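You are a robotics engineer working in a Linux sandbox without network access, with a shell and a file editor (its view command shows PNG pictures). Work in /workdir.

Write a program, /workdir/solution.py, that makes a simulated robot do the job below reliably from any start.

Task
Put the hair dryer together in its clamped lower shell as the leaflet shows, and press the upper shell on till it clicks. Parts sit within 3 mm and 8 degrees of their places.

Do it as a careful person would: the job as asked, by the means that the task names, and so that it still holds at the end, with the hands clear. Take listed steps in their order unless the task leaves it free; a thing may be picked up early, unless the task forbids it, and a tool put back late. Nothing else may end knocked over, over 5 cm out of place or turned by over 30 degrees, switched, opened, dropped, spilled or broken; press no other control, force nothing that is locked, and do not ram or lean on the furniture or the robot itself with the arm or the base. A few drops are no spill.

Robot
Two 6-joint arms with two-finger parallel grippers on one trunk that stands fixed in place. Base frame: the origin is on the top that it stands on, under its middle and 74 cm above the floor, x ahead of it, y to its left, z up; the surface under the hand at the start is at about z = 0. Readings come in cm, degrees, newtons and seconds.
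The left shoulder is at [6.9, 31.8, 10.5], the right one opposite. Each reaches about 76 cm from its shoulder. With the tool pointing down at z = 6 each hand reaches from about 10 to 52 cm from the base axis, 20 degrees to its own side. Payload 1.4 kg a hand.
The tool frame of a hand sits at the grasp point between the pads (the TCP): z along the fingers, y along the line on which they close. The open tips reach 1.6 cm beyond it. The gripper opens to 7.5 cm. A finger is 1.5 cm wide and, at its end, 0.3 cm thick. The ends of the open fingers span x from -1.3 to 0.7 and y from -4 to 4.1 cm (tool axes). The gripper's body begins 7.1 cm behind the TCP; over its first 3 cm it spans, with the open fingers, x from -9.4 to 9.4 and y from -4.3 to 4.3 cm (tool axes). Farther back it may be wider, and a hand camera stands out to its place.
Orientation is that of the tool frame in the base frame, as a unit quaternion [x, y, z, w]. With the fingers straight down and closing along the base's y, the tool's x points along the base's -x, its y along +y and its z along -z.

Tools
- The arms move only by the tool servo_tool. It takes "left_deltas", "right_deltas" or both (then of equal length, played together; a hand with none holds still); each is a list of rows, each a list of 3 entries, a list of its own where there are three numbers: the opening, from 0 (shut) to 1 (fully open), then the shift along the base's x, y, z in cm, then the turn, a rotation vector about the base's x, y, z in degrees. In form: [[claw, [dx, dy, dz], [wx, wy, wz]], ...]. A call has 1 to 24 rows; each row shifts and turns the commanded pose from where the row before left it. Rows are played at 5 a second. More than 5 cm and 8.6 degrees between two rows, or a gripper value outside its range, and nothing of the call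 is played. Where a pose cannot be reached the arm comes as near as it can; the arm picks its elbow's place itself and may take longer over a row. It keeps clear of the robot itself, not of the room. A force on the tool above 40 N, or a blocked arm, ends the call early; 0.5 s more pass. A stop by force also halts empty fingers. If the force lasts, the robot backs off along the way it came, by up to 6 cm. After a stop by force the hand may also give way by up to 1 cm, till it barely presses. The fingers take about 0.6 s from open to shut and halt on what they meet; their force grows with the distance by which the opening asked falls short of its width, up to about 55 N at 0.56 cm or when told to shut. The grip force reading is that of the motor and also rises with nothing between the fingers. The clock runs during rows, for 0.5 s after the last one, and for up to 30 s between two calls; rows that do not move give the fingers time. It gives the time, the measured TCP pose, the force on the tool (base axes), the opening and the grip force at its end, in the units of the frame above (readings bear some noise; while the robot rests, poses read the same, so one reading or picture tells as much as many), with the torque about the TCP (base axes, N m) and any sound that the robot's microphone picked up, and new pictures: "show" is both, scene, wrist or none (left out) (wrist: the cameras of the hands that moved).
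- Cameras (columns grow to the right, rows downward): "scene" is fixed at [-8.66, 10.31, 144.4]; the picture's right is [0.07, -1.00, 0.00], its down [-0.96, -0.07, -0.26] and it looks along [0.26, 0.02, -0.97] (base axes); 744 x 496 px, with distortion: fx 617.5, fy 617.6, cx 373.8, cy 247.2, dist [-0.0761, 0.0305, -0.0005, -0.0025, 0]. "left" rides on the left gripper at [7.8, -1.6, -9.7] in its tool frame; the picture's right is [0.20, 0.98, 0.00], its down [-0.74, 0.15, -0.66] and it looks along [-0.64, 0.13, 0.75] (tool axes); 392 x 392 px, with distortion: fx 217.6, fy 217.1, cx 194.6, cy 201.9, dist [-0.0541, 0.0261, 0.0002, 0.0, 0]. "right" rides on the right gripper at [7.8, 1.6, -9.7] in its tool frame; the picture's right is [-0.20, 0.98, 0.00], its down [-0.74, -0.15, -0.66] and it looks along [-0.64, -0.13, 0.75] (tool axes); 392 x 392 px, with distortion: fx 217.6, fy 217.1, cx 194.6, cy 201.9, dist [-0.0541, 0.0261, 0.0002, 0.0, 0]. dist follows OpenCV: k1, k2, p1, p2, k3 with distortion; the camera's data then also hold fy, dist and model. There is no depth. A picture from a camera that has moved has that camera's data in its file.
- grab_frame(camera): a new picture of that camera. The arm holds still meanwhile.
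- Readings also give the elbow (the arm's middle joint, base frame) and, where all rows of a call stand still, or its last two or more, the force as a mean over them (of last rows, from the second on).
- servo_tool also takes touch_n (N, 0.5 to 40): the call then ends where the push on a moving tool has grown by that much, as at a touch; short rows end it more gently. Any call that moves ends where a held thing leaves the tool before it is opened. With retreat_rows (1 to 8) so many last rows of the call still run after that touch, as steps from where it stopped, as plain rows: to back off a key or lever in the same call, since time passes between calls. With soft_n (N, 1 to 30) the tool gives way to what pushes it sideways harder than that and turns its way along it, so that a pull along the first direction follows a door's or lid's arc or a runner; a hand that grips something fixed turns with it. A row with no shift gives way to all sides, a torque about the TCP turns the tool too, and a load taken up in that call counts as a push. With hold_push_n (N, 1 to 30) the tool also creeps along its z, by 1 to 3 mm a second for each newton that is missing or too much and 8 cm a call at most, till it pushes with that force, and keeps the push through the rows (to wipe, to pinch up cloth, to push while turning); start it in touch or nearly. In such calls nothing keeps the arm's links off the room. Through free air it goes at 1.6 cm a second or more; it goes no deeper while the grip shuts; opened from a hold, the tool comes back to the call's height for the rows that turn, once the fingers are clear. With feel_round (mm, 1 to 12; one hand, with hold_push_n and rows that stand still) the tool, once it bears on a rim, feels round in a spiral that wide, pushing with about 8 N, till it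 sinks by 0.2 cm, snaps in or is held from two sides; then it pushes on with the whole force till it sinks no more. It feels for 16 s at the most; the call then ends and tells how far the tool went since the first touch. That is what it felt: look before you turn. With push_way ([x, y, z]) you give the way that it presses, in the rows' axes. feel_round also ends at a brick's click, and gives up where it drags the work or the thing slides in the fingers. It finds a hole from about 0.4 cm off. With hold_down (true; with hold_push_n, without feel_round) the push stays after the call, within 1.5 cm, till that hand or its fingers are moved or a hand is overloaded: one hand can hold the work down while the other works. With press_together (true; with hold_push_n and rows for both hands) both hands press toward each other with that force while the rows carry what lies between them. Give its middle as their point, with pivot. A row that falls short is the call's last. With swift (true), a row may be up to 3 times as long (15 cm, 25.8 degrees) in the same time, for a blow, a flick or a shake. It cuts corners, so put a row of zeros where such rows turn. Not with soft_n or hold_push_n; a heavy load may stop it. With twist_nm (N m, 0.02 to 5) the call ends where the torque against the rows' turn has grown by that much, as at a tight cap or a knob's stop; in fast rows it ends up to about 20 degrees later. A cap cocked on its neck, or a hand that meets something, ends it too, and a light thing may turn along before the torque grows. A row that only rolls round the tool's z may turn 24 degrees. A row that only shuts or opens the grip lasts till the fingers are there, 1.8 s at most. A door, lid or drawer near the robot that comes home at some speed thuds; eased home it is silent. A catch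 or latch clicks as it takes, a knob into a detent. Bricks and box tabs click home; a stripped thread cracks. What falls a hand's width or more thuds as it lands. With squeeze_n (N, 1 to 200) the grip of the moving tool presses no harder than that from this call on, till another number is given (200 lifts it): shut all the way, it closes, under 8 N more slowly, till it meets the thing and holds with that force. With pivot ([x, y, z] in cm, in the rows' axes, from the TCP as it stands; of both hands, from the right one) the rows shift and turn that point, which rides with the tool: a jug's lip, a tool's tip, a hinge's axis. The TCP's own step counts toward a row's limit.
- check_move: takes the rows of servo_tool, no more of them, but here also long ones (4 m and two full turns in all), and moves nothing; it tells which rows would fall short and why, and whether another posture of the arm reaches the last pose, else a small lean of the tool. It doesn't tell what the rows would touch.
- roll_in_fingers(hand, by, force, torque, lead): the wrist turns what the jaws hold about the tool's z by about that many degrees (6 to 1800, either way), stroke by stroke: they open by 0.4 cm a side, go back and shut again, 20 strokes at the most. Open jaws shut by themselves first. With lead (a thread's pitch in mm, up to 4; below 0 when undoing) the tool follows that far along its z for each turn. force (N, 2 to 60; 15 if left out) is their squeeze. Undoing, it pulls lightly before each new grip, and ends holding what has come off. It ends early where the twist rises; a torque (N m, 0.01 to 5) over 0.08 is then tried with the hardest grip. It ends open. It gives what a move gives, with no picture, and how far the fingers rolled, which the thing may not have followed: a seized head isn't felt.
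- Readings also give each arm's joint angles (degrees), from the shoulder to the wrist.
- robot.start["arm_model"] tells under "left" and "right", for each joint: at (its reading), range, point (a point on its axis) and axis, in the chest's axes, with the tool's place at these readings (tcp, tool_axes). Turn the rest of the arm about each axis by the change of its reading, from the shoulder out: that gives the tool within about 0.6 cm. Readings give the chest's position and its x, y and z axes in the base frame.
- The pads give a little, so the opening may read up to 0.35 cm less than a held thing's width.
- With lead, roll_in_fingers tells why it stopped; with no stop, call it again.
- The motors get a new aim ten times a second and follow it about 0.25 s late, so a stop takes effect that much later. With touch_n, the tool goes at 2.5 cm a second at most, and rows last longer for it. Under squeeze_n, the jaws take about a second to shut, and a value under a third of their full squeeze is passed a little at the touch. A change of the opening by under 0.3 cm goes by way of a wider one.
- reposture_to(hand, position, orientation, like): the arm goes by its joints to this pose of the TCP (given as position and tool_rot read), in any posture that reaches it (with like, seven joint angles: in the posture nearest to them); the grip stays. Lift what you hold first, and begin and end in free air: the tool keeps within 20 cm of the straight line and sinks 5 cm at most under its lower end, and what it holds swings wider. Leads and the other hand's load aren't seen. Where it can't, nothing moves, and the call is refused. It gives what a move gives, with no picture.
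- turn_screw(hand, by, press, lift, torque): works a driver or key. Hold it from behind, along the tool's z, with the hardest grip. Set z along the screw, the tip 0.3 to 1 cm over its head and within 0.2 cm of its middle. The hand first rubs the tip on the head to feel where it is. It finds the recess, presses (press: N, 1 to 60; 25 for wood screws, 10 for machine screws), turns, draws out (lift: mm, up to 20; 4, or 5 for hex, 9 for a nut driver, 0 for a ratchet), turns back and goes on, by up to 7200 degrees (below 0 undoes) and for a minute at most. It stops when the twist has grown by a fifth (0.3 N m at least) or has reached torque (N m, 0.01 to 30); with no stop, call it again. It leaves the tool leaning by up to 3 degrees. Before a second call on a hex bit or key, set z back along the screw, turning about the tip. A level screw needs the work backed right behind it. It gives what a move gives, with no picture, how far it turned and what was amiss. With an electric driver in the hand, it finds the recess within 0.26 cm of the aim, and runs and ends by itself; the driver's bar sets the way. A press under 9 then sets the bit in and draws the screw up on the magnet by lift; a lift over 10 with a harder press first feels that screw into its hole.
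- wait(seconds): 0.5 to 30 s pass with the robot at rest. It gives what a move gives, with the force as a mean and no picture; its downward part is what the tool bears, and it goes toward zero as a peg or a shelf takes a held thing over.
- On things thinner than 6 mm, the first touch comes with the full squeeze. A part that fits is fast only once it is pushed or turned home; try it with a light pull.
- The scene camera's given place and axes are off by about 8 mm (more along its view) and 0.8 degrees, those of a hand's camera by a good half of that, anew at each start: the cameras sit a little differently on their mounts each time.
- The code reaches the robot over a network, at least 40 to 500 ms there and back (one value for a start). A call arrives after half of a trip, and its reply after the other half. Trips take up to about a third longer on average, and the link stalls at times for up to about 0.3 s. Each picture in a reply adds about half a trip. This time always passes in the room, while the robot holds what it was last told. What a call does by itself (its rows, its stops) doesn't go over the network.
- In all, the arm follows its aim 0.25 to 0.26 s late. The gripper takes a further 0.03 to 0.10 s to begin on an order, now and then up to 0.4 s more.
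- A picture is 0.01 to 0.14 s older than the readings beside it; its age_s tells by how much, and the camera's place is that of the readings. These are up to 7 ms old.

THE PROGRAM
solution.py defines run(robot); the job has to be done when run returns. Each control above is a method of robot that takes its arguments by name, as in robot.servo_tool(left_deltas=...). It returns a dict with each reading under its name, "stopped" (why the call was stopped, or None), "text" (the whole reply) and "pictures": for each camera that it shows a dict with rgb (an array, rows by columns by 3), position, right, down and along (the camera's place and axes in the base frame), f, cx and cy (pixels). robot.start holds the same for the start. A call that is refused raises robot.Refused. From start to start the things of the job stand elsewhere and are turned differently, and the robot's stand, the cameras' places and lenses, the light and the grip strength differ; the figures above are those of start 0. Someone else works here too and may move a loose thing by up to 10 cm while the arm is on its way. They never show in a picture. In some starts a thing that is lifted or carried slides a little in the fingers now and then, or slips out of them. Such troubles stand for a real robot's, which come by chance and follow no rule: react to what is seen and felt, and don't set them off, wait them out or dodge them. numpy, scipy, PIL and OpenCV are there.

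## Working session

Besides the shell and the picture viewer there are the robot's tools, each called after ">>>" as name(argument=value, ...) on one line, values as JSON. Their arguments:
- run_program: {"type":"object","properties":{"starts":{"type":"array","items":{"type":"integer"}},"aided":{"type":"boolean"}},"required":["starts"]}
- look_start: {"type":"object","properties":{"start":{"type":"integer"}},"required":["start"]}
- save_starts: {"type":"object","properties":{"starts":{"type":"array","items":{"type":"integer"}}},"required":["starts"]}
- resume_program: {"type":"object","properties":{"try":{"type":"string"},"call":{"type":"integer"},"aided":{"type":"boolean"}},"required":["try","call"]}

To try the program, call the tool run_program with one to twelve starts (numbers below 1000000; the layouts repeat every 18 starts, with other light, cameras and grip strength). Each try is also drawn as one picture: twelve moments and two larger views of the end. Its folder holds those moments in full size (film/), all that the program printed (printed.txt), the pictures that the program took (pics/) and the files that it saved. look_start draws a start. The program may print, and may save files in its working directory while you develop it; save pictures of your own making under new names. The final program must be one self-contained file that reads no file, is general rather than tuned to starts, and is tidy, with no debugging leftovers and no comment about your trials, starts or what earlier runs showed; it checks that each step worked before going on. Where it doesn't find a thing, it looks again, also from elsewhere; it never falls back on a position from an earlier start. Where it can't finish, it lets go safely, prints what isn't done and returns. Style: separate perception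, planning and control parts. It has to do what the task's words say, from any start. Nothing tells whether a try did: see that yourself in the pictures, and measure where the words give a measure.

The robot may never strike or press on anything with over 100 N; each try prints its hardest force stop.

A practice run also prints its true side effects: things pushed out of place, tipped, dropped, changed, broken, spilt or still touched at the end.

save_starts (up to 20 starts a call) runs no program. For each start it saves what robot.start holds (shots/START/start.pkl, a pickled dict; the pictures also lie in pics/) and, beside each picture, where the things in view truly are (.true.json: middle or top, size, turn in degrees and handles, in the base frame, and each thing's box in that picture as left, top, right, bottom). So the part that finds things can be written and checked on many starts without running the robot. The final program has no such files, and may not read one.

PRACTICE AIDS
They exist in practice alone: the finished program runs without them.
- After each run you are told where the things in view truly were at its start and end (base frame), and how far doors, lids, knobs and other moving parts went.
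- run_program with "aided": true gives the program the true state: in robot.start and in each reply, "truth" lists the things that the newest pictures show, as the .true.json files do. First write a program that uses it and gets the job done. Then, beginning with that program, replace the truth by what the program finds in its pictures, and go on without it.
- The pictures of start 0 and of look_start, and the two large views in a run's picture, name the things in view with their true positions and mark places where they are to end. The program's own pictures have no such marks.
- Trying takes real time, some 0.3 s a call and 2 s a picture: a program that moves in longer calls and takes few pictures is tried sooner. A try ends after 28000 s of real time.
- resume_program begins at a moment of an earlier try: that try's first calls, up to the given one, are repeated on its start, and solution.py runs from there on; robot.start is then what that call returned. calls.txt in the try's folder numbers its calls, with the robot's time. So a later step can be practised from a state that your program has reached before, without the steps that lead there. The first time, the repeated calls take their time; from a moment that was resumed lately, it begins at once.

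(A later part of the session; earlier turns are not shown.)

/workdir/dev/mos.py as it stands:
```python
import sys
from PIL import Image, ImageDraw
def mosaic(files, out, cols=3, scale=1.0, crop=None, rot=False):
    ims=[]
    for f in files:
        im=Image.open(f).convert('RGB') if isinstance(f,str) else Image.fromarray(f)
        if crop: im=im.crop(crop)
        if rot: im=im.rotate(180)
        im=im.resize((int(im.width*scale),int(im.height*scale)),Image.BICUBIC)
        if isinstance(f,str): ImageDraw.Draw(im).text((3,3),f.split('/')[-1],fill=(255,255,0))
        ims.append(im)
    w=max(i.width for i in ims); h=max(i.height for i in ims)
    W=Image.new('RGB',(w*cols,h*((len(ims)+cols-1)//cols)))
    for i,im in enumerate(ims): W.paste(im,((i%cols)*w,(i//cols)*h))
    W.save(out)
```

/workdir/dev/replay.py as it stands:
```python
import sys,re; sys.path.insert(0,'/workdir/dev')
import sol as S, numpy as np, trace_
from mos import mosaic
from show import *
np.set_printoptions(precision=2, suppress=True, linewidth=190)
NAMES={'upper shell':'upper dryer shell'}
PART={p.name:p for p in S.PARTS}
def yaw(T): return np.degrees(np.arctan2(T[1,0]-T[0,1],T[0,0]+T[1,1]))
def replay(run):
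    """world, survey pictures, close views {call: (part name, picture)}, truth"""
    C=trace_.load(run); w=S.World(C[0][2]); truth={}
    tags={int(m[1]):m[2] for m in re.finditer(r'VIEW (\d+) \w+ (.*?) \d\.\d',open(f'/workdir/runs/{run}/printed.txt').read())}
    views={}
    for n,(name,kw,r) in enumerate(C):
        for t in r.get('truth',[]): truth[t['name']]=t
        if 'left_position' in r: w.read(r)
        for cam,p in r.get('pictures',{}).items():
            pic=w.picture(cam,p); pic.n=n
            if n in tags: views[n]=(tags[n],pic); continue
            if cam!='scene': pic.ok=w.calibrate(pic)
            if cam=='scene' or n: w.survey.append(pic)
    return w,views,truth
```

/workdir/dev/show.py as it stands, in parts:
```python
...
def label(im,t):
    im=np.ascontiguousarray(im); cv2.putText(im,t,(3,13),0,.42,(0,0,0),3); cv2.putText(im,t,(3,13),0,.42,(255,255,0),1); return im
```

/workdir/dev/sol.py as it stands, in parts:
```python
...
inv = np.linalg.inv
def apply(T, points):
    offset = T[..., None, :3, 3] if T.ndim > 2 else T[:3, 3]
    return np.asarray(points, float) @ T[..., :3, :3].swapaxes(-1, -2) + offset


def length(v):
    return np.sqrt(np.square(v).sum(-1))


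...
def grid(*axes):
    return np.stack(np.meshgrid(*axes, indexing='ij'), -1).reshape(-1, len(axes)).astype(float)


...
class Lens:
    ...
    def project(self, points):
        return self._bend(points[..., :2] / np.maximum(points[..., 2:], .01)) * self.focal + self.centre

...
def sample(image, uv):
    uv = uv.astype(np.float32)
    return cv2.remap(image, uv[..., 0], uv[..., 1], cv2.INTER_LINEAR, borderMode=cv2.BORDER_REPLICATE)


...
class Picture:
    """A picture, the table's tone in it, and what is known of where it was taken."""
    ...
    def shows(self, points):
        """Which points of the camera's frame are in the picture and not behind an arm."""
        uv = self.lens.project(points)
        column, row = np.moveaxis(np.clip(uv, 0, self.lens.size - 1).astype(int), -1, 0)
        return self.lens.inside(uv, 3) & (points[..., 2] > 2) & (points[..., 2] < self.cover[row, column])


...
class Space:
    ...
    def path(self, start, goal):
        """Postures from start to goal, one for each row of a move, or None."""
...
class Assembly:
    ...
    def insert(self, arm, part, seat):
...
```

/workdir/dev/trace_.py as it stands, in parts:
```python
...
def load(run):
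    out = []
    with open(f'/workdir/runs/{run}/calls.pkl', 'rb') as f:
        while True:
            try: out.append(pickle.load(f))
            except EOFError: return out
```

```bash
cd /workdir; grep -v -e 'track.*rack ' -e 'leaflet' runs/009_start12/log.txt | cut -c1-215 | awk '/FIND nozzle/{exit} {print}' | grep -v settle | head -150
```

```text
[3] SURVEY t None
[5]   track 5 lower shell q1.02 c0.87 e0.80 n755 d[-1.78  0.49 -0.34 -0.71  0.2  -0.95] 
[11]   track 11 lower shell q1.02 c0.86 e0.81 n781 d[ 0.05  0.41 -0.2   0.6  -0.01  0.52] 
[19]   track 19 upper shell q1.11 c0.90 e0.91 n212 d[-0.39  0.   -0.56  0.15  1.   -0.3 ] at [ 50.75 -17.34   2.35] y86 err [0.55 0.46 0.05] y-1 (t2)
[19] recognise upper shell [19, 16, 14, 11, 8, 5, 3] q1.06 at [ 50.75 -17.34   2.35] y86 err [0.55 0.46 0.05] y-1 (t2) 3s
[19]   track 11 cool-air button q1.10 c0.89 e0.92 n41 d[ 0.05  0.08 -0.04  0.   -0.01  0.15] at [34.64  8.01  1.54] y74 err [ 0.54  0.21 -0.06] y1 (t0)
[19] recognise cool-air button [19, 16, 14, 11, 8, 5, 3] q1.14 at [34.64  8.01  1.54] y74 err [ 0.54  0.21 -0.06] y1 (t0) 1s
[19]   track 11 heat switch q1.00 c0.74 e0.91 n39 d[ 0.05  0.08 -0.03 -0.2   0.   -0.29] at [40.8   9.72  1.54] y124 err [ 0.6   0.32 -0.06] y1 (t0)
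[19] recognise heat switch [19, 16, 14, 11, 8, 5, 3] q1.06 at [40.8   9.72  1.54] y124 err [ 0.6   0.32 -0.06] y1 (t0) 1s
[19]   track 11 speed switch q1.12 c0.87 e0.97 n38 d[ 0.    0.06 -0.04 -0.14  0.05  0.39] at [44.35  5.01  1.54] y-17 err [ 0.55  0.31 -0.06] y0 (t0)
[19] recognise speed switch [19, 16, 14, 11, 8, 5, 3] q1.12 at [44.35  5.01  1.54] y-17 err [ 0.55  0.31 -0.06] y0 (t0) 2s
[19] recognise capacitor [19, 16, 14, 11, 8, 5, 3] q0.89 at [18.74 12.9   1.05] y61 err [ 0.54  0.4  -0.05] y0 (t0) 1s
[19]   track 16 cord sleeve q1.04 c0.81 e0.91 n35 d[ 0.1   0.51 -0.01  0.84 -0.15  0.33] at [ 18.63 -14.34   1.2 ] y-110 err [0.43 0.46 0.  ] y0 (t0)
[19] recognise cord sleeve [19, 16, 14, 11, 8, 5, 3] q1.02 at [ 18.63 -14.34   1.2 ] y-110 err [0.43 0.46 0.  ] y0 (t0) 2s
[19] recognise fan motor [19, 16, 14, 11, 8, 5, 3] q1.34 at [43.84 51.26  3.92] y1 err [-0.16  0.66 -0.18] y1 (t0) 3s
[19]   track 3 heater coil q0.92 c0.62 e0.50 n142 d[-0.06  0.02 -0.01  0.03 -0.36  0.06] at [56.21 49.31  2.59] y9 err [ 0.51  0.21 -0.01] y1 (t0)
[19] recognise heater coil [19, 16, 14, 11, 8, 5, 3] q0.97 at [56.21 49.31  2.59] y9 err [ 0.51  0.21 -0.01] y1 (t0) 2s
[19] FIND heater coil t None
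[22] recognise heater coil [22] q1.14 at [56.12 49.57  2.6 ] y9 err [ 0.42  0.47 -0.  ] y1 (t0) 1s
[24]   track 22 heater coil q1.03 c0.69 e0.55 n615 d[ 0.28 -0.26 -0.01  0.58 -0.25  0.22] at [55.86 49.64  2.6 ] y8 err [ 0.16  0.54 -0.  ] y-0 (t0)
[24] recognise heater coil [22, 24] q1.03 at [55.86 49.64  2.6 ] y8 err [ 0.16  0.54 -0.  ] y-0 (t0) 2s
[24] ROUTE heater coil left lean10 w5.4 to [41. 28.] 0.6
[24] PICK left heater coil  t None
[29]   track 29 heater coil q0.90 c0.67 e0.44 n589 d[ 0.23 -0.02  0.36  1.21 -0.73  1.07] at [56.02 49.63  2.64] y9 err [0.32 0.53 0.04] y1 (t0)
[33]   track 33 heater coil q0.91 c0.66 e0.45 n599 d[ 0.03 -0.01  0.05 -0.02  0.48  0.15] at [56.04 49.64  2.64] y9 err [0.34 0.54 0.04] y1 (t0)
[39] opening left 0.00 -> 5.34 grip 33.0
[41]   track 41 heater coil q0.98 c0.72 e0.48 n611 d[ 0.09 -0.    0.2  -0.48  2.58  0.25] at [55.89 49.49  5.63] y9 err [0.29 0.69 0.23] y1 (t3) loc [-0.29 -0.01 -0.26 -0.04  2.44 -0.2 ]
[41] ROUTE heater coil left lean12 w5.4 to [41. 28.] 0.3
[41] INSERT left heater coil  t None
[43]   track 43 lower shell q0.90 c0.73 e0.75 n1271 d[-0.07 -0.03 -0.03  0.04  0.22 -0.17] 
[43]   track 43 heater coil q0.83 c0.45 e0.55 n605 d[ 0.01  0.01 -0.01  0.04  0.02  0.06] at [40.98 28.06  8.42] y0 err [0.48 0.36 0.02] y0 (t20) loc [-0.3  -0.01 -0.25 -0.09  2.41 -0.25]
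[46]   track 46 lower shell q0.86 c0.69 e0.72 n1202 d[-0.12  0.01 -0.01  0.01  0.25 -0.06] 
[46]   track 46 heater coil q0.78 c0.39 e0.56 n607 d[ 0.01  0.   -0.01  0.02  0.01  0.02] at [41.07 27.92  6.85] y0 err [0.47 0.32 0.05] y1 (t19) loc [-0.31 -0.   -0.24 -0.12  2.4  -0.27]
[49]       lower [-0.01 -0.    1.26  0.06  0.21  0.12] F [ 3.  -0.4 -0.3] o 5.34
[50]       lower [0.03 0.01 1.03 0.06 0.01 0.11] F [ 1.3 -1.1  0.6] o 5.34
[51]       lower [-0.03  0.02  0.75  0.06  0.11  0.1 ] F [ 1.9 -0.7  0.9] o 5.34
[52]       lower [-0.02  0.04  0.48 -0.08 -0.07 -0.3 ] F [ 1.9 -0.1 -0.4] o 5.34
[53]       lower [-0.02  0.03  0.29  0.02 -0.1  -0.35] F [ 2.5 -0.4  0.3] o 5.34
[54]       lower [ 0.04  0.01  0.12 -0.03 -0.41  0.05] F [ 2.7 -1.3  1.1] o 5.34
[55]       lower [ 0.03 -0.   -0.   -0.03 -0.42  0.06] F [0.9 0.  0. ] o 5.34
[56]       lower [ 0.03  0.02 -0.12 -0.03 -0.43  0.04] F [-1.6 -0.1 -0.2] o 5.34
[57]       lower [ 0.03 -0.   -0.13 -0.02 -0.37 -0.04] F [-1.1  1.1  0.9] o 5.34
[59] opening left 5.90 -> 5.93 grip 0.1
[61]   track 61 lower shell q0.91 c0.75 e0.75 n1262 d[-0.05  0.01 -0.04  0.01  0.15  0.  ] 
[61]   track 61 heater coil q0.78 c0.49 e0.44 n470 d[ 0.01 -0.07 -0.03  3.68  1.85  3.05] at [41.02 27.88  5.15] y4 err [0.52 0.38 0.05] y4 (t20)
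[61] IN PLACE? heater coil True [ 0.04 -0.05 -0.12] [0.13 4.77] truth {'name': 'heater coil', 'centre': [40.5, 27.5, 5.1], 'size': [5.4, 5.2, 5.2], 'yaw': -90.0, 'tilt': 20, 'foot_top_z': [1.8, 8.5]}
[61] FIND fan motor t None
[63] recognise fan motor [63] q0.97 at [44.5  51.13  3.92] y-0 err [ 0.5   0.53 -0.18] y-0 (t0) 1s
[65]   track 65 fan motor q1.02 c0.77 e0.63 n181 d[-0.19  0.18  0.21  0.17  3.53  0.17] at [44.1  51.03  3.98] y0 err [ 0.1   0.43 -0.12] y0 (t0)
[65] recognise fan motor [63, 65] q1.05 at [44.1  51.03  3.98] y0 err [ 0.1   0.43 -0.12] y0 (t0) 3s
[65] ROUTE fan motor left lean10 w4.0 to [41. 20.] 0.3
[65] PICK left fan motor  t None
[69]   track 69 fan motor q1.11 c0.86 e0.66 n116 d[ 0.01 -0.    0.2   0.2   0.38 -0.03] at [44.09 51.02  4.01] y0 err [ 0.09  0.42 -0.09] y0 (t0)
[72]   track 72 fan motor q0.97 c0.81 e0.54 n124 d[ 0.08  0.08  0.1   0.17  1.38 -0.  ] at [44.16 51.14  4.07] y0 err [ 0.16  0.54 -0.03] y0 (t0)
[77] opening left 0.00 -> 3.95 grip 32.3
[79]   track 79 fan motor q1.12 c0.79 e0.73 n119 d[-0.07 -0.01  0.18 -0.34  0.5  -0.  ] at [44.01 51.04  7.55] y-0 err [0.11 0.44 0.55] y-0 (t1) loc [-0.02  0.01 -0.39  0.33  0.12 -0.03]
[79] ROUTE fan motor left lean10 w4.0 to [41. 20.] 0.0
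[79] INSERT left fan motor  t None
[81]   track 81 lower shell q0.96 c0.82 e0.76 n1093 d[-0.03 -0.02  0.01 -0.12  0.08 -0.08] 
[81]   track 81 fan motor q1.08 c0.70 e0.77 n124 d[-0.02 -0.01  0.03 -0.15  0.09 -0.17] at [40.64 20.24  8.09] y-0 err [0.54 0.24 0.09] y-0 (t3) loc [-0.01  0.01 -0.42  0.5   0.2   0.11]
[86]   track 86 lower shell q0.95 c0.81 e0.75 n1161 d[ 0.06  0.02  0.02 -0.08 -0.04 -0.01] 
[86]   track 86 fan motor q1.03 c0.63 e0.78 n124 d[-0.01 -0.01  0.01 -0.09 -0.02 -0.11] at [41.   20.36  7.03] y-0 err [0.5  0.26 0.13] y-0 (t4) loc [-0.01  0.01 -0.43  0.6   0.17  0.2 ]
[90]       lower [ 0.06  0.02  1.94  0.08 -0.38  0.02] F [ 1.4 -0.8 -0.7] o 3.95
[91]       lower [ 0.1   0.    1.89 -0.06 -0.32  0.06] F [ 1.  -0.4 -0.4] o 3.95
[92]       lower [ 0.02  0.04  1.48 -0.04 -0.19  0.03] F [ 3.3 -1.7  0.6] o 3.95
[93]       lower [-0.12  0.08  1.4   0.12  0.13  0.09] F [-3.5 -0.7 -2.3] o 3.95
[94]       lower [-0.06  0.04  1.38  0.04  0.1   0.09] F [-1.2 -0.2  0. ] o 3.95
[95]       lower [ 0.17 -0.02  1.28 -0.08 -0.36  0.06] F [ 1.4 -1.2  0.4] o 3.95
[100]   track 100 lower shell q0.95 c0.79 e0.76 n1161 d[ 0.03  0.    0.04 -0.07 -0.03 -0.04] 
[100]   track 100 fan motor q0.95 c0.69 e0.61 n121 d[ 0.16 -0.    0.12 -0.04 -2.32 -0.05] at [41.19 20.25  7.15] y-0 err [0.69 0.15 0.25] y-0 (t4) loc [-0.04  0.01 -0.52  0.64 -2.15  0.23]
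[106]       lower [ 0.03  0.05  1.9   0.1  -0.04 -0.37] F [-1.  -0.5 -0.7] o 3.95
[107]       lower [ 0.15  0.02  1.84 -0.03 -0.24  0.08] F [-0.8 -0.3  0.6] o 3.95
[108]       lower [ 0.08  0.01  1.47  0.04  0.12 -0.11] F [ 0.7 -0.6  0.9] o 3.95
[109]       lower [ 0.03 -0.    1.26  0.1   0.14 -0.03] F [-0.3  0.3 -0.2] o 3.95
[110]       lower [-0.04  0.02  1.02  0.05  0.25 -0.07] F [ 1.3 -0.2  2.7] o 3.95
[111]       lower [-0.05  0.01  1.    0.02  0.06 -0.04] F [ 3.8 -0.6  4.6] o 3.95
[112]       lower [-0.05  0.    0.97  0.02  0.06 -0.02] F [ 3.  -0.6  5.7] o 3.95
[113]       lower [-0.04  0.01  0.96 -0.06 -0.16 -0.06] F [ 4.1 -0.3  7.5] o 3.95
[115]   track 115 lower shell q0.98 c0.85 e0.76 n1160 d[ 0.01 -0.03  0.03 -0.06 -0.01 -0.08] 
[115]   track 115 fan motor q1.05 c0.67 e0.76 n123 d[-0.19 -0.03 -0.03 -0.3   0.93 -0.44] at [40.84 20.33  7.06] y-0 err [0.54 0.13 0.16] y-0 (t2) loc [ 0.09 -0.   -0.52  1.   -1.23  0.62]
[121]       lower [0.01 0.03 1.62 0.13 0.13 0.05] F [ 5.6 -1.2  0.9] o 3.95
[122]       lower [-0.04  0.01  1.39  0.14  0.23  0.1 ] F [ 2.2 -0.9  0.1] o 3.95
[123]       lower [-0.16 -0.03  1.07  0.14  0.23 -0.01] F [ 4.3 -0.9  0.1] o 3.95
[124]       lower [-0.17 -0.02  0.99  0.24  0.33 -0.01] F [0.8 0.7 0.4] o 3.95
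[125]       lower [-0.18  0.02  0.94 -0.01 -0.25 -0.11] F [2.2 0.  2.6] o 3.95
[126]       lower [-0.17  0.02  0.93 -0.02 -0.25 -0.02] F [ 1.8 -1.3  1.6] o 3.95
[133]   track 133 lower shell q0.98 c0.85 e0.76 n1159 d[ 0.04  0.03  0.02 -0.04 -0.04 -0.02] 
[133]   track 133 fan motor q0.98 c0.70 e0.64 n121 d[ 0.13 -0.01  0.08 -0.08 -1.68 -0.16] at [41.11 20.26  7.29] y-0 err [0.61 0.16 0.29] y-1 (t3) loc [ 0.05 -0.   -0.57  1.11 -2.9   0.75]
[137]       lower [ 0.16  0.03  1.88 -0.02 -0.25 -0.05] F [-1.1  0.7 -0.6] o 3.95
[138]       lower [ 0.06  0.07  1.57  0.09 -0.02 -0.03] F [ 2.3 -1.   1.6] o 3.95
[139]       lower [ 0.06  0.06  1.55  0.09 -0.02 -0.02] F [ 2.6 -1.   2.5] o 3.95
[140]       lower [ 0.07  0.09  1.52  0.32 -0.13  0.07] F [ 3.5 -0.3  3.8] o 3.95
[141]       lower [ 0.07  0.09  1.5   0.25 -0.24  0.13] F [ 3.1 -1.6  5.5] o 3.95
[144]   track 144 lower shell q0.97 c0.83 e0.76 n1186 d[-0.02 -0.12  0.01 -0.17  0.03 -0.07] 
[144]   track 144 fan motor q0.98 c0.75 e0.60 n111 d[ 0.04 -0.    0.01  0.03 -2.04 -0.11] at [41.12 20.52  7.23] y0 err [0.72 0.12 0.33] y-1 (t2) loc [ 0.14 -0.   -0.57  1.11 -4.95  0.83]
[154]       lower [ 0.04  0.02  1.43  0.09  0.05 -0.04] F [ 2.2 -0.9 -0.8] o 3.95
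[155]       lower [-0.03  0.03  1.18  0.03  0.15 -0.07] F [ 2.5 -0.8  0. ] o 3.95
[156]       lower [-0.04  0.03  1.12  0.01 -0.04  0.04] F [ 3.3 -1.4  0.6] o 3.95
[157]       lower [-0.05  0.01  1.1   0.01 -0.04  0.07] F [ 3.3 -1.2  2.9] o 3.95
[158]       lower [-0.04  0.04  1.08 -0.   -0.15  0.02] F [ 4.3 -1.4  4.7] o 3.95
[158] SETBACK the fan motor did not go in
[158] RECOVER t 288.4
[158] ROUTE fan motor left lean5 w4.0 to [41. 20.] 0.1
[158] INSERT left fan motor  t 288.4
[160]   track 160 lower shell q0.99 c0.84 e0.78 n1131 d[-0.04 -0.01  0.02 -0.04  0.05 -0.03] 
[160]   track 160 fan motor q1.12 c0.73 e0.80 n126 d[-0.2  -0.01 -0.12 -0.18  2.56  0.06] at [40.87 20.31  8.24] y0 err [0.47 0.11 0.14] y-1 (t1) loc [ 0.19  0.   -0.48  1.26 -2.39  0.77]
[165]   track 165 lower shell q1.00 c0.85 e0.78 n1166 d[ 0.02  0.02  0.01 -0.04 -0.    0.02] 
[165]   track 165 fan motor q1.07 c0.65 e0.81 n126 d[ 0.   -0.    0.   -0.06 -0.6  -0.02] at [41.08 20.2   7.11] y-0 err [0.48 0.1  0.11] y-1 (t2) loc [ 0.22  0.   -0.48  1.32 -3.    0.77]
[171]       lower [ 0.12 -0.04  1.81 -0.19 -0.06  0.08] F [-0.6 -0.4 -0.7] o 3.95
[172]       lower [-0.    0.02  1.56  0.03  0.13  0.05] F [ 0.7 -0.3 -0.1] o 3.95
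[173]       lower [-0.04  0.01  1.42  0.04  0.23  0.06] F [ 1.1 -0.3  2.4] o 3.95
[174]       lower [-0.04  0.01  1.38 -0.04  0.03  0.06] F [ 2.7 -0.3  5.4] o 3.95
[175]       lower [-0.05  0.01  1.37 -0.04  0.03  0.06] F [ 3.4 -1.4  5.9] o 3.95
[177]   track 177 lower shell q0.98 c0.84 e0.77 n1171 d[-0.08 -0.01 -0.03 -0.02  0.14 -0.05] 
[177]   track 177 fan motor q0.98 c0.75 e0.60 n113 d[ 0.2   0.    0.11  0.08 -1.57 -0.07] at [41.32 20.35  7.18] y0 err [0.72 0.15 0.28] y-1 (t1) loc [ 0.1   0.   -0.56  1.27 -4.57  0.83]
[185]       lower [-0.12  0.03  1.56  0.1   0.47  0.06] F [ 0.3  0.7 -1.1] o 3.95
[186]       lower [ 0.   -0.05  1.17 -0.22  0.05  0.04] F [ 4.6 -1.4  0.4] o 3.95
[187]       lower [ 0.03 -0.    1.14 -0.23  0.14  0.15] F [ 2.5 -0.8  0.7] o 3.95
[188]       lower [ 0.03 -0.01  1.12 -0.18 -0.03  0.11] F [ 3.3 -1.9  3.6] o 3.95
[189]       lower [ 0.   -0.01  1.08 -0.26 -0.22  0.03] F [ 3.6 -1.5  4.2] o 3.95
[192]   track 192 lower shell q0.98 c0.84 e0.77 n1162 d[ 0.04  0.03  0.02 -0.01 -0.05 -0.  ] 
[192]   track 192 fan motor q1.02 c0.79 e0.61 n110 d[-0.   -0.    0.02  0.02  0.06 -0.05] at [40.99 20.31  7.06] y-0 err [0.69 0.11 0.26] y-1 (t1) loc [ 0.1   0.   -0.58  1.25 -4.51  0.89]
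[195]       lower [-0.02 -0.01  1.91 -0.16 -0.06 -0.16] F [-1.8  0.8 -0.7] o 3.95
[196]       lower [ 0.1  -0.06  1.9  -0.19 -0.36 -0.12] F [ 2.6 -1.2  0.6] o 3.95
[197]       lower [ 0.05 -0.01  1.59 -0.03 -0.3  -0.1 ] F [-1.2  1.1 -1.1] o 3.95
[198]       lower [ 0.02 -0.03  1.36  0.05 -0.    0.22] F [-5.   1.  -3.7] o 3.95
[199]       lower [-0.01 -0.03  1.23  0.05  0.    0.22] F [ 1.5 -0.4  0.4] o 3.95
[200]       lower [-0.03 -0.02  1.11 -0.01 -0.    0.19] F [ 2.3 -0.5  2.3] o 3.95
[201]       lower [-0.03 -0.01  1.1  -0.01 -0.    0.17] F [ 1.2 -1.2  2. ] o 3.95
[202]       lower [-0.02 -0.01  1.09 -0.01 -0.01  0.18] F [ 3.4 -0.3  6.3] o 3.95
[209]   track 209 lower shell q0.98 c0.83 e0.78 n1182 d[-0.01 -0.05  0.02 -0.07 -0.   -0.05] 
[209]   track 209 fan motor q1.06 c0.64 e0.81 n124 d[-0.22 -0.   -0.13 -0.14  3.29  0.03] at [40.94 20.32  7.13] y0 err [0.54 0.12 0.13] y-1 (t1) loc [ 0.13  0.01 -0.48  1.36 -1.22  0.88]
[217]       lower [ 0.07 -0.03  1.96 -0.06 -0.31 -0.03] F [-2.5 -0.2 -3. ] o 3.95
[218]       lower [ 0.07  0.04  1.96 -0.06 -0.3  -0.01] F [ 3.4 -2.   0. ] o 3.95
[226]   track 226 lower shell q0.97 c0.82 e0.77 n1183 d[-0.02 -0.04 -0.01 -0.05  0.04 -0.05] 
[226]   track 226 fan motor q0.95 c0.71 e0.59 n111 d[ 0.18  0.    0.1   0.04  0.19 -0.08] at [41.19 20.37  7.26] y-0 err [0.69 0.07 0.26] y-1 (t3) loc [-0.08  0.   -0.55  1.32 -1.04  0.96]
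[236]       lower [ 0.18 -0.04  1.9  -0.12 -0.35 -0.16] F [-0.2 -1.1 -0.3] o 3.95
[237]       lower [-0.05  0.01  1.59 -0.    0.02 -0.21] F [ 2.9 -1.3 -0.3] o 3.95
[238]       lower [-0.01  0.01  1.4  -0.01 -0.09 -0.22] F [ 2.6 -0.1  0.7] o 3.95
[239]       lower [ 0.02 -0.02  1.38 -0.04 -0.1  -0.03] F [ 2.2 -0.3 -0.4] o 3.95
[240]       lower [ 0.05 -0.02  1.2  -0.06 -0.2   0.05] F [1.3 0.1 0.3] o 3.95
[241]       lower [ 0.02  0.    0.88 -0.06 -0.2   0.03] F [ 2.2 -0.8 -0.1] o 3.95
[242]       lower [ 0.05 -0.02  0.65 -0.07 -0.31  0.05] F [ 1.2 -1.2  0.7] o 3.95
[243]       lower [ 0.05 -0.02  0.49 -0.13 -0.32 -0.07] F [ 4.5 -1.5  0. ] o 3.95
[244]       lower [ 0.07 -0.02  0.31 -0.15 -0.33  0.  ] F [-3.   0.5 -1.8] o 3.95
[245]       lower [ 0.09 -0.03  0.22 -0.16 -0.44  0.03] F [ 1.7 -0.1  1.2] o 3.95
[246]       lower [ 0.06 -0.03  0.13 -0.08 -0.42 -0.03] F [-1.4  0.3  0.5] o 3.95
[247]       lower [ 0.06 -0.03  0.13 -0.08 -0.42 -0.02] F [ 1.3 -0.6  3. ] o 3.95
[249] opening left 4.50 -> 4.44 grip 0.1
[251]   track 251 lower shell q0.98 c0.84 e0.77 n1077 d[ 0.01  0.06 -0.03  0.01  0.04  0.06] 
```

```bash
cd /workdir && grep -v -e 'track.*rack ' -e 'leaflet' -e settle -e '  lower' runs/009_start12/log.txt | cut -c1-200 | awk '/^\[251/{p=1} /FIND nozzle/{n++} n>1{exit} p{print}' | head -50; rm -f tmp/a.png; python dev/tv.py 009_start12 60 135 fan
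```

```text
[251]   track 251 lower shell q0.98 c0.84 e0.77 n1077 d[ 0.01  0.06 -0.03  0.01  0.04  0.06] 
[251]   track 251 fan motor q1.16 c0.72 e0.86 n91 d[-0.15 -0.14 -0.33  2.45  0.9  -0.91] at [40.97 20.11  5.65] y-1 err [0.47 0.11 0.25] y-1 (t5)
[251] IN PLACE? fan motor False [-0.1  -0.19  0.36] [0.42 2.6 ] truth {'name': 'fan motor', 'centre': [40.5, 20.0, 5.4], 'size': [5.4, 7.2, 7.2], 'yaw': -90.0, 'tilt': 5, 'foot_top_z': [1.4, 9.4]}
[251] SETBACK the fan motor does not sit right
[251] RECOVER t None
[251] FIND fan motor t None
[253]   track 253 lower shell q1.01 c0.86 e0.79 n962 d[-0.06 -0.05 -0.04 -0.04  0.11 -0.07] 
[253] recognise fan motor [253] q1.00 at [41.19 20.25  5.16] y-1 err [ 0.69  0.25 -0.24] y-1 (t5) 2s
[255]   track 255 lower shell q0.98 c0.86 e0.75 n626 d[-0.18  0.17 -0.05  0.23  0.3   0.09] 
[255]   track 253 fan motor q0.98 c0.68 e0.66 n88 d[-0.03  0.34  0.39  1.97  5.6  -0.71] at [40.82 18.88  5.16] y180 err [ 0.32 -1.12 -0.24] y-0 (t5)
[255] recognise fan motor [253, 255] q1.12 at [40.82 18.88  5.16] y180 err [ 0.32 -1.12 -0.24] y-0 (t5) 4s
[255] IN PLACE? fan motor False [-0.24 -0.19 -0.08] [  0.32 178.12] truth {'name': 'fan motor', 'centre': [40.5, 20.0, 5.4], 'size': [5.4, 7.2, 7.2], 'yaw': -90.0, 'tilt': 5, 'foot_top_z': [1.4, 9.4]}
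[255] ROUTE fan motor left lean10 w4.0 to [10. 61.] > left lean10 w4.0 to [41. 20.] 2.4
[255] PICK left fan motor  t None
[259]   track 259 lower shell q0.99 c0.86 e0.77 n1008 d[-0.07 -0.03  0.02 -0.03  0.08 -0.08] 
[259]   track 259 fan motor q0.99 c0.62 e0.73 n100 d[ 0.14 -0.06  0.35 -0.04  1.53 -1.57] at [40.95 18.83  5.5 ] y178 err [ 0.45 -1.17  0.1 ] y-2 (t5)
[261]   track 261 lower shell q0.99 c0.85 e0.78 n1010 d[ 0.    0.03 -0.   -0.02  0.02  0.07] 
[261]   track 261 fan motor q0.90 c0.60 e0.63 n108 d[-0.01  0.04  0.01  0.36  0.03  0.34] at [40.94 18.86  5.5 ] y179 err [ 0.44 -1.14  0.1 ] y-1 (t5)
[267] opening left 0.00 -> 4.0 grip 30.9
[269]   track 269 lower shell q0.98 c0.85 e0.76 n1034 d[ 0.01  0.02  0.01  0.01 -0.01 -0.02] 
[269]   track 269 fan motor q0.94 c0.63 e0.65 n127 d[ 0.09 -0.    0.03  0.17 -1.07  0.14] at [40.99 18.88  8.67] y179 err [ 0.49 -1.12  0.07] y-1 (t5) loc [-0.06 -0.01 -0.06 -0.22 -1.21 -0.15]
[269] ROUTE fan motor left lean9 w4.0 to [10. 59.] > left lean10 w4.0 to [41. 20.] 2.3
[269] PUT_DOWN left fan motor  t None
[272]   track 272 fan motor q0.65 c0.39 e0.49 n115 d[-0.01 -0.    0.   -0.12  0.1   0.01] at [ 9.86 60.03  7.14] y-0 err [-0.04  1.63  0.84] y-1 (t4) loc [-0.06 -0.01 -0.06 -0.34 -1.31 -0.14]
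[279] opening left 5.20 -> 5.18 grip 0.1
[281]   track 281 fan motor q0.85 c0.57 e0.58 n126 d[ 1.44 -0.13 -0.12  0.47 -0.08  1.08] at [11.35 59.85  4.37] y1 err [-0.25  1.55  0.77] y0 (t29)
[281] ROUTE fan motor left lean10 w4.0 to [41. 20.] 0.1
[281] PICK left fan motor  t None
[286]   track 286 fan motor q0.80 c0.64 e0.46 n110 d[ 0.05  0.07  0.03  0.09  0.11 -0.1 ] at [11.38 59.89  4.38] y1 err [-0.22  1.59  0.78] y-0 (t29)
[289]   track 289 fan motor q0.79 c0.60 e0.49 n118 d[ 0.03  0.07  0.01  0.03  0.4  -0.08] at [11.39 59.9   4.38] y1 err [-0.21  1.6   0.78] y-0 (t29)
[295] opening left 0.00 -> 3.96 grip 31.5
[297]   track 297 fan motor q0.75 c0.49 e0.53 n102 d[ 0.04  0.02  0.05  0.24 -0.41 -0.18] at [11.43 59.75  7.31] y1 err [-0.17  1.65  0.91] y-0 (t29) loc [-0.04  0.01 -0.11 -0.2  -0.64  0.21]
[297] ROUTE fan motor left lean9 w4.0 to [41. 20.] 0.0
[297] INSERT left fan motor  t None
[300]   track 300 lower shell q0.94 c0.84 e0.71 n1082 d[ 0.07  0.05  0.07 -0.04 -0.13  0.07] 
[300]   track 300 fan motor q1.02 c0.65 e0.74 n113 d[-0.07  0.   -0.03 -0.03  1.91  0.04] at [40.68 20.25  8.25] y-0 err [0.48 1.65 0.15] y-0 (t31) loc [-0.08  0.01 -0.1  -0.18  1.27  0.15]
[305]   track 305 lower shell q0.93 c0.81 e0.72 n1139 d[ 0.02 -0.04  0.01 -0.05 -0.02 -0.06] 
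[305]   track 305 fan motor q0.96 c0.60 e0.72 n114 d[ 0.   -0.    0.   -0.07  0.5   0.01] at [40.97 20.32  7.11] y0 err [0.47 1.62 0.11] y0 (t28) loc [-0.12  0.01 -0.1  -0.11  1.77  0.13]
[324] opening left 4.50 -> 4.46 grip 0.1
[326]   track 326 lower shell q0.96 c0.85 e0.73 n1068 d[ 0.01 -0.03 -0.   -0.05 -0.    0.04] 
[326]   track 326 fan motor q1.05 c0.66 e0.77 n93 d[-0.03 -0.05 -0.32 -0.42 -1.1  -0.25] at [40.94 20.29  5.38] y-0 err [0.44 1.59 0.18] y-0 (t31)
[326] IN PLACE? fan motor True [-0.12 -0.03  0.12] [0.17 0.5 ] truth {'name': 'fan motor', 'centre': [40.5, 18.7, 5.2], 'size': [5.4, 7.2, 7.2], 'yaw': 90.0, 'tilt': 31, 'foot_top_z': [0.2, 10.1]}
[326] FIND nozzle grille t None
[328] recognise nozzle grille [328] q0.00  1s
[330] recognise nozzle grille [328, 330] q0.00  3s
[332] recognise nozzle grille [332] q0.00  2s
[335] recognise nozzle grille [335] q0.00  1s
[337] recognise nozzle grille [335, 337] q0.00  2s
[337] SURVEY t None
[340]   track 340 lower shell q1.02 c0.86 e0.81 n427 d[-0.21  0.19 -0.18  0.23  0.37  0.15] 
```

View /workdir/tmp/a.png

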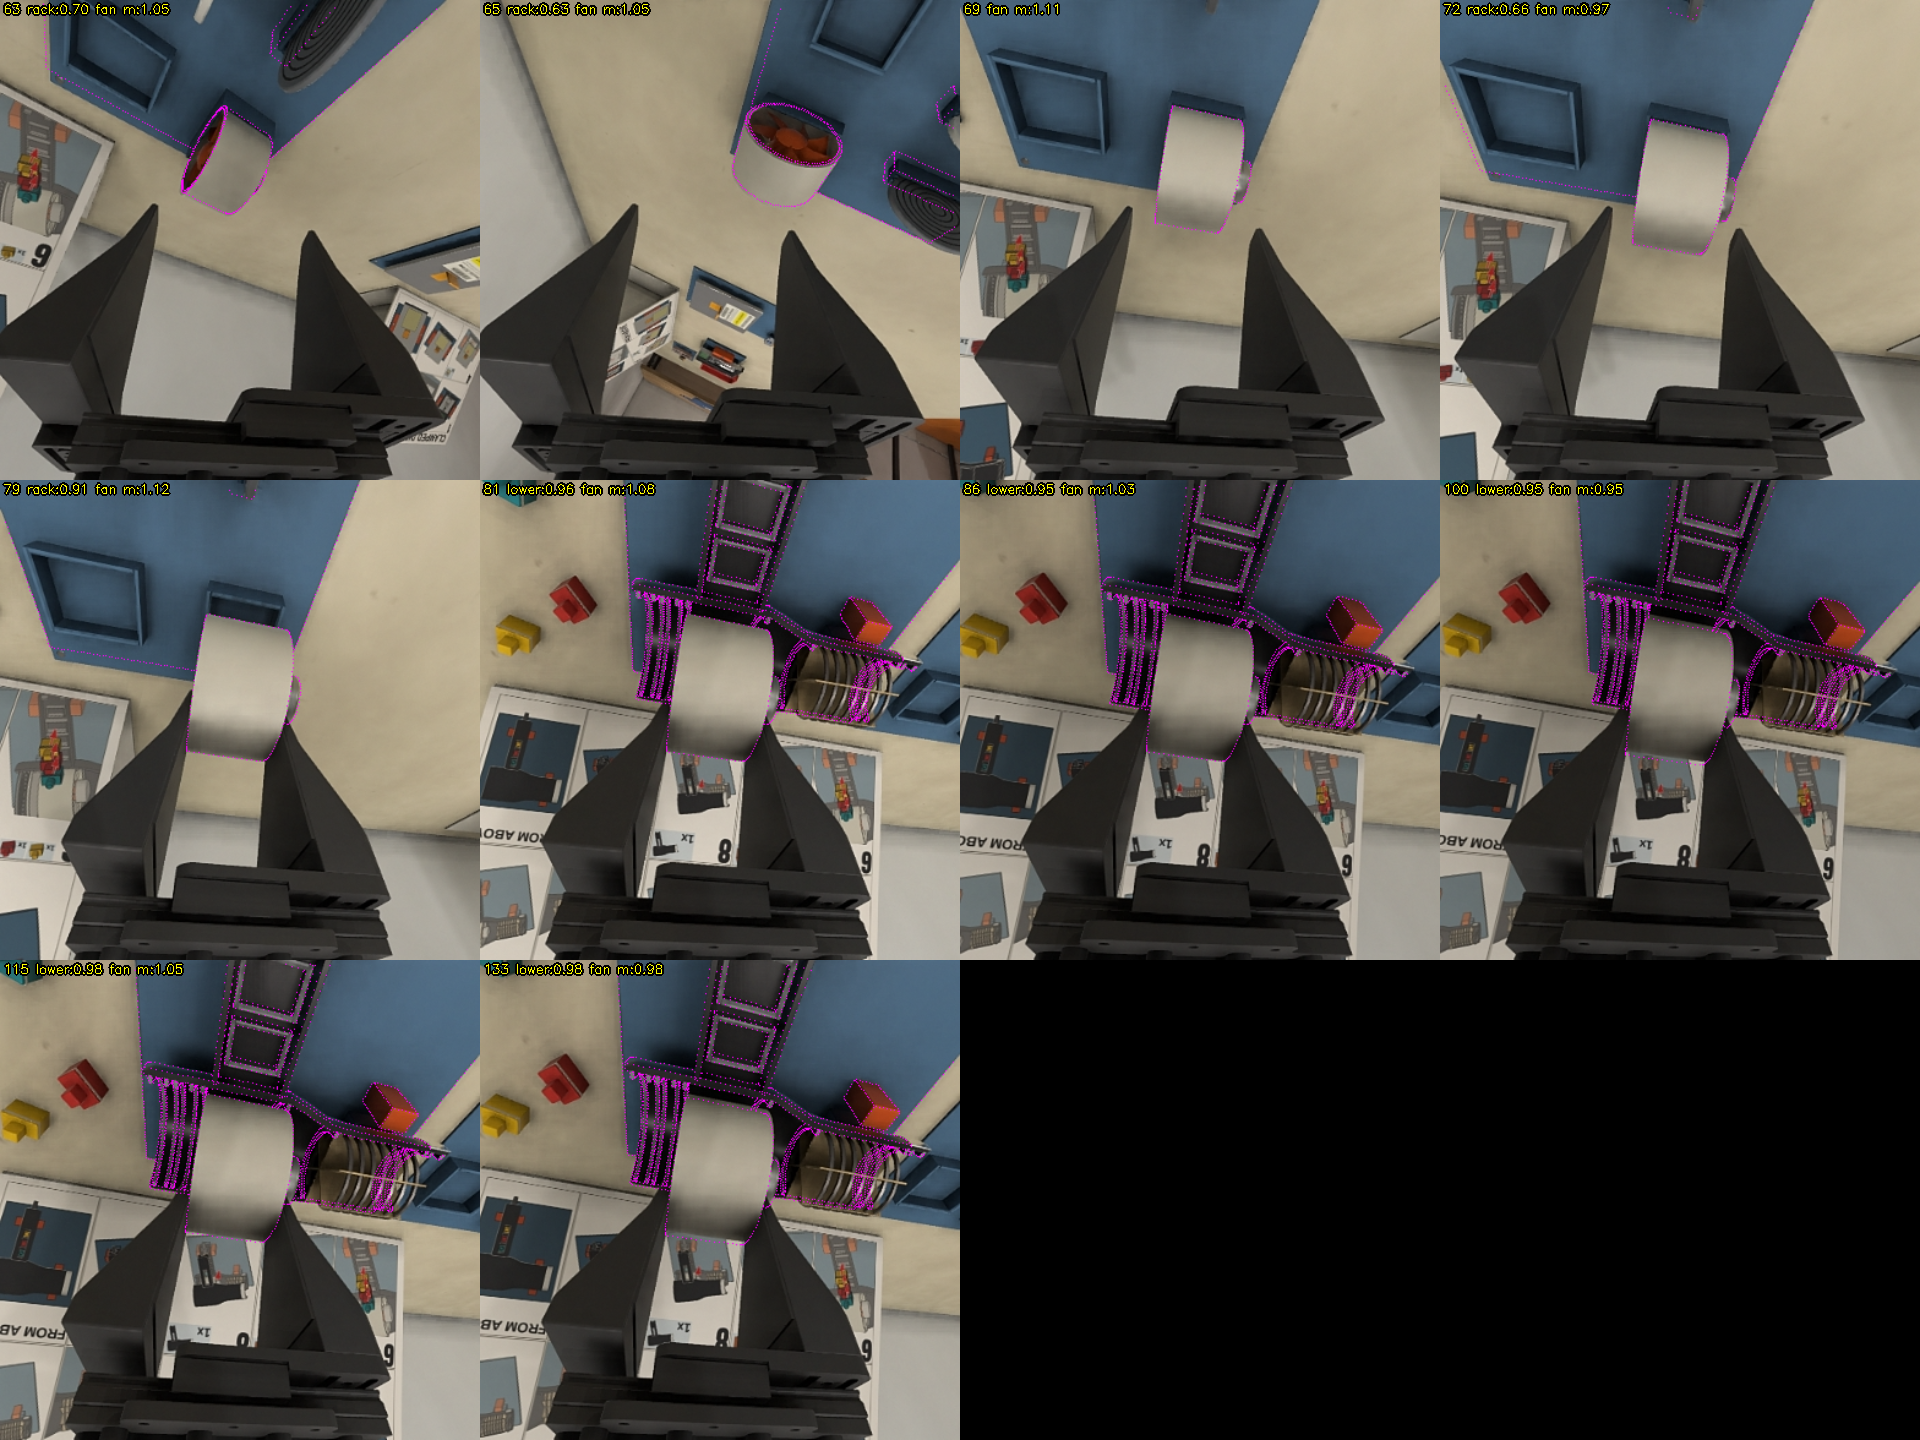

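```bash
cd /workdir && df -h . | tail -1; du -sh runs; cat > tmp/k1.py <<'E'
import sys,pickle; sys.path.insert(0,'/workdir/dev')
from replay import *
def tracks(run):
    with open(f'/workdir/runs/{run}/tracks.pkl','rb') as f:
        while True:
            try: yield pickle.load(f)
            except EOFError: return
if __name__=='__main__':
    run='009_start1'; C=trace_.load(run); L=[]
    for n,cam,name,T0,T1,q in tracks(run):
        if name=='rack' and q and cam!='scene':
            pic=S.Picture(cam,C[n][2]['pictures'][cam],np.zeros(3)); P=S.apply(T1,[[7,-7,0],[15,-7,0],[15,10.5,0],[7,10.5,0]])
            if pic.shows(P).all() and (pic.lens.project(P)[:,1]<215).all(): L.append((S.length(P).mean(),n,pic,T1))
    L.sort(key=lambda x:x[0]); ims=[]
    for d,n,pic,T in L[:2]:
      for z in (.3,1.1):
        xs,ys=np.arange(5,17,.025),np.arange(-9,12,.025); g=np.insert(S.grid(xs,ys),2,z,1).reshape(len(xs),len(ys),3)
        im=S.sample(pic.raw,pic.lens.project(S.apply(T,g))).copy(); im=cv2.convertScaleAbs(im,alpha=1.4)
        im[::40,::4]=255; im[::4,::40]=255; ims.append(label(im,f'{n} z{z} x5..17 down, y-9..12 right; eye {S.inv(T)[:3,3].round()}'))
    mosaic(ims,'tmp/a.png',cols=2)
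E
rm -f tmp/a.png; python tmp/k1.py
```

```text
/dev/vda        252G  2.6G   79G   4% /
770M	runs
```

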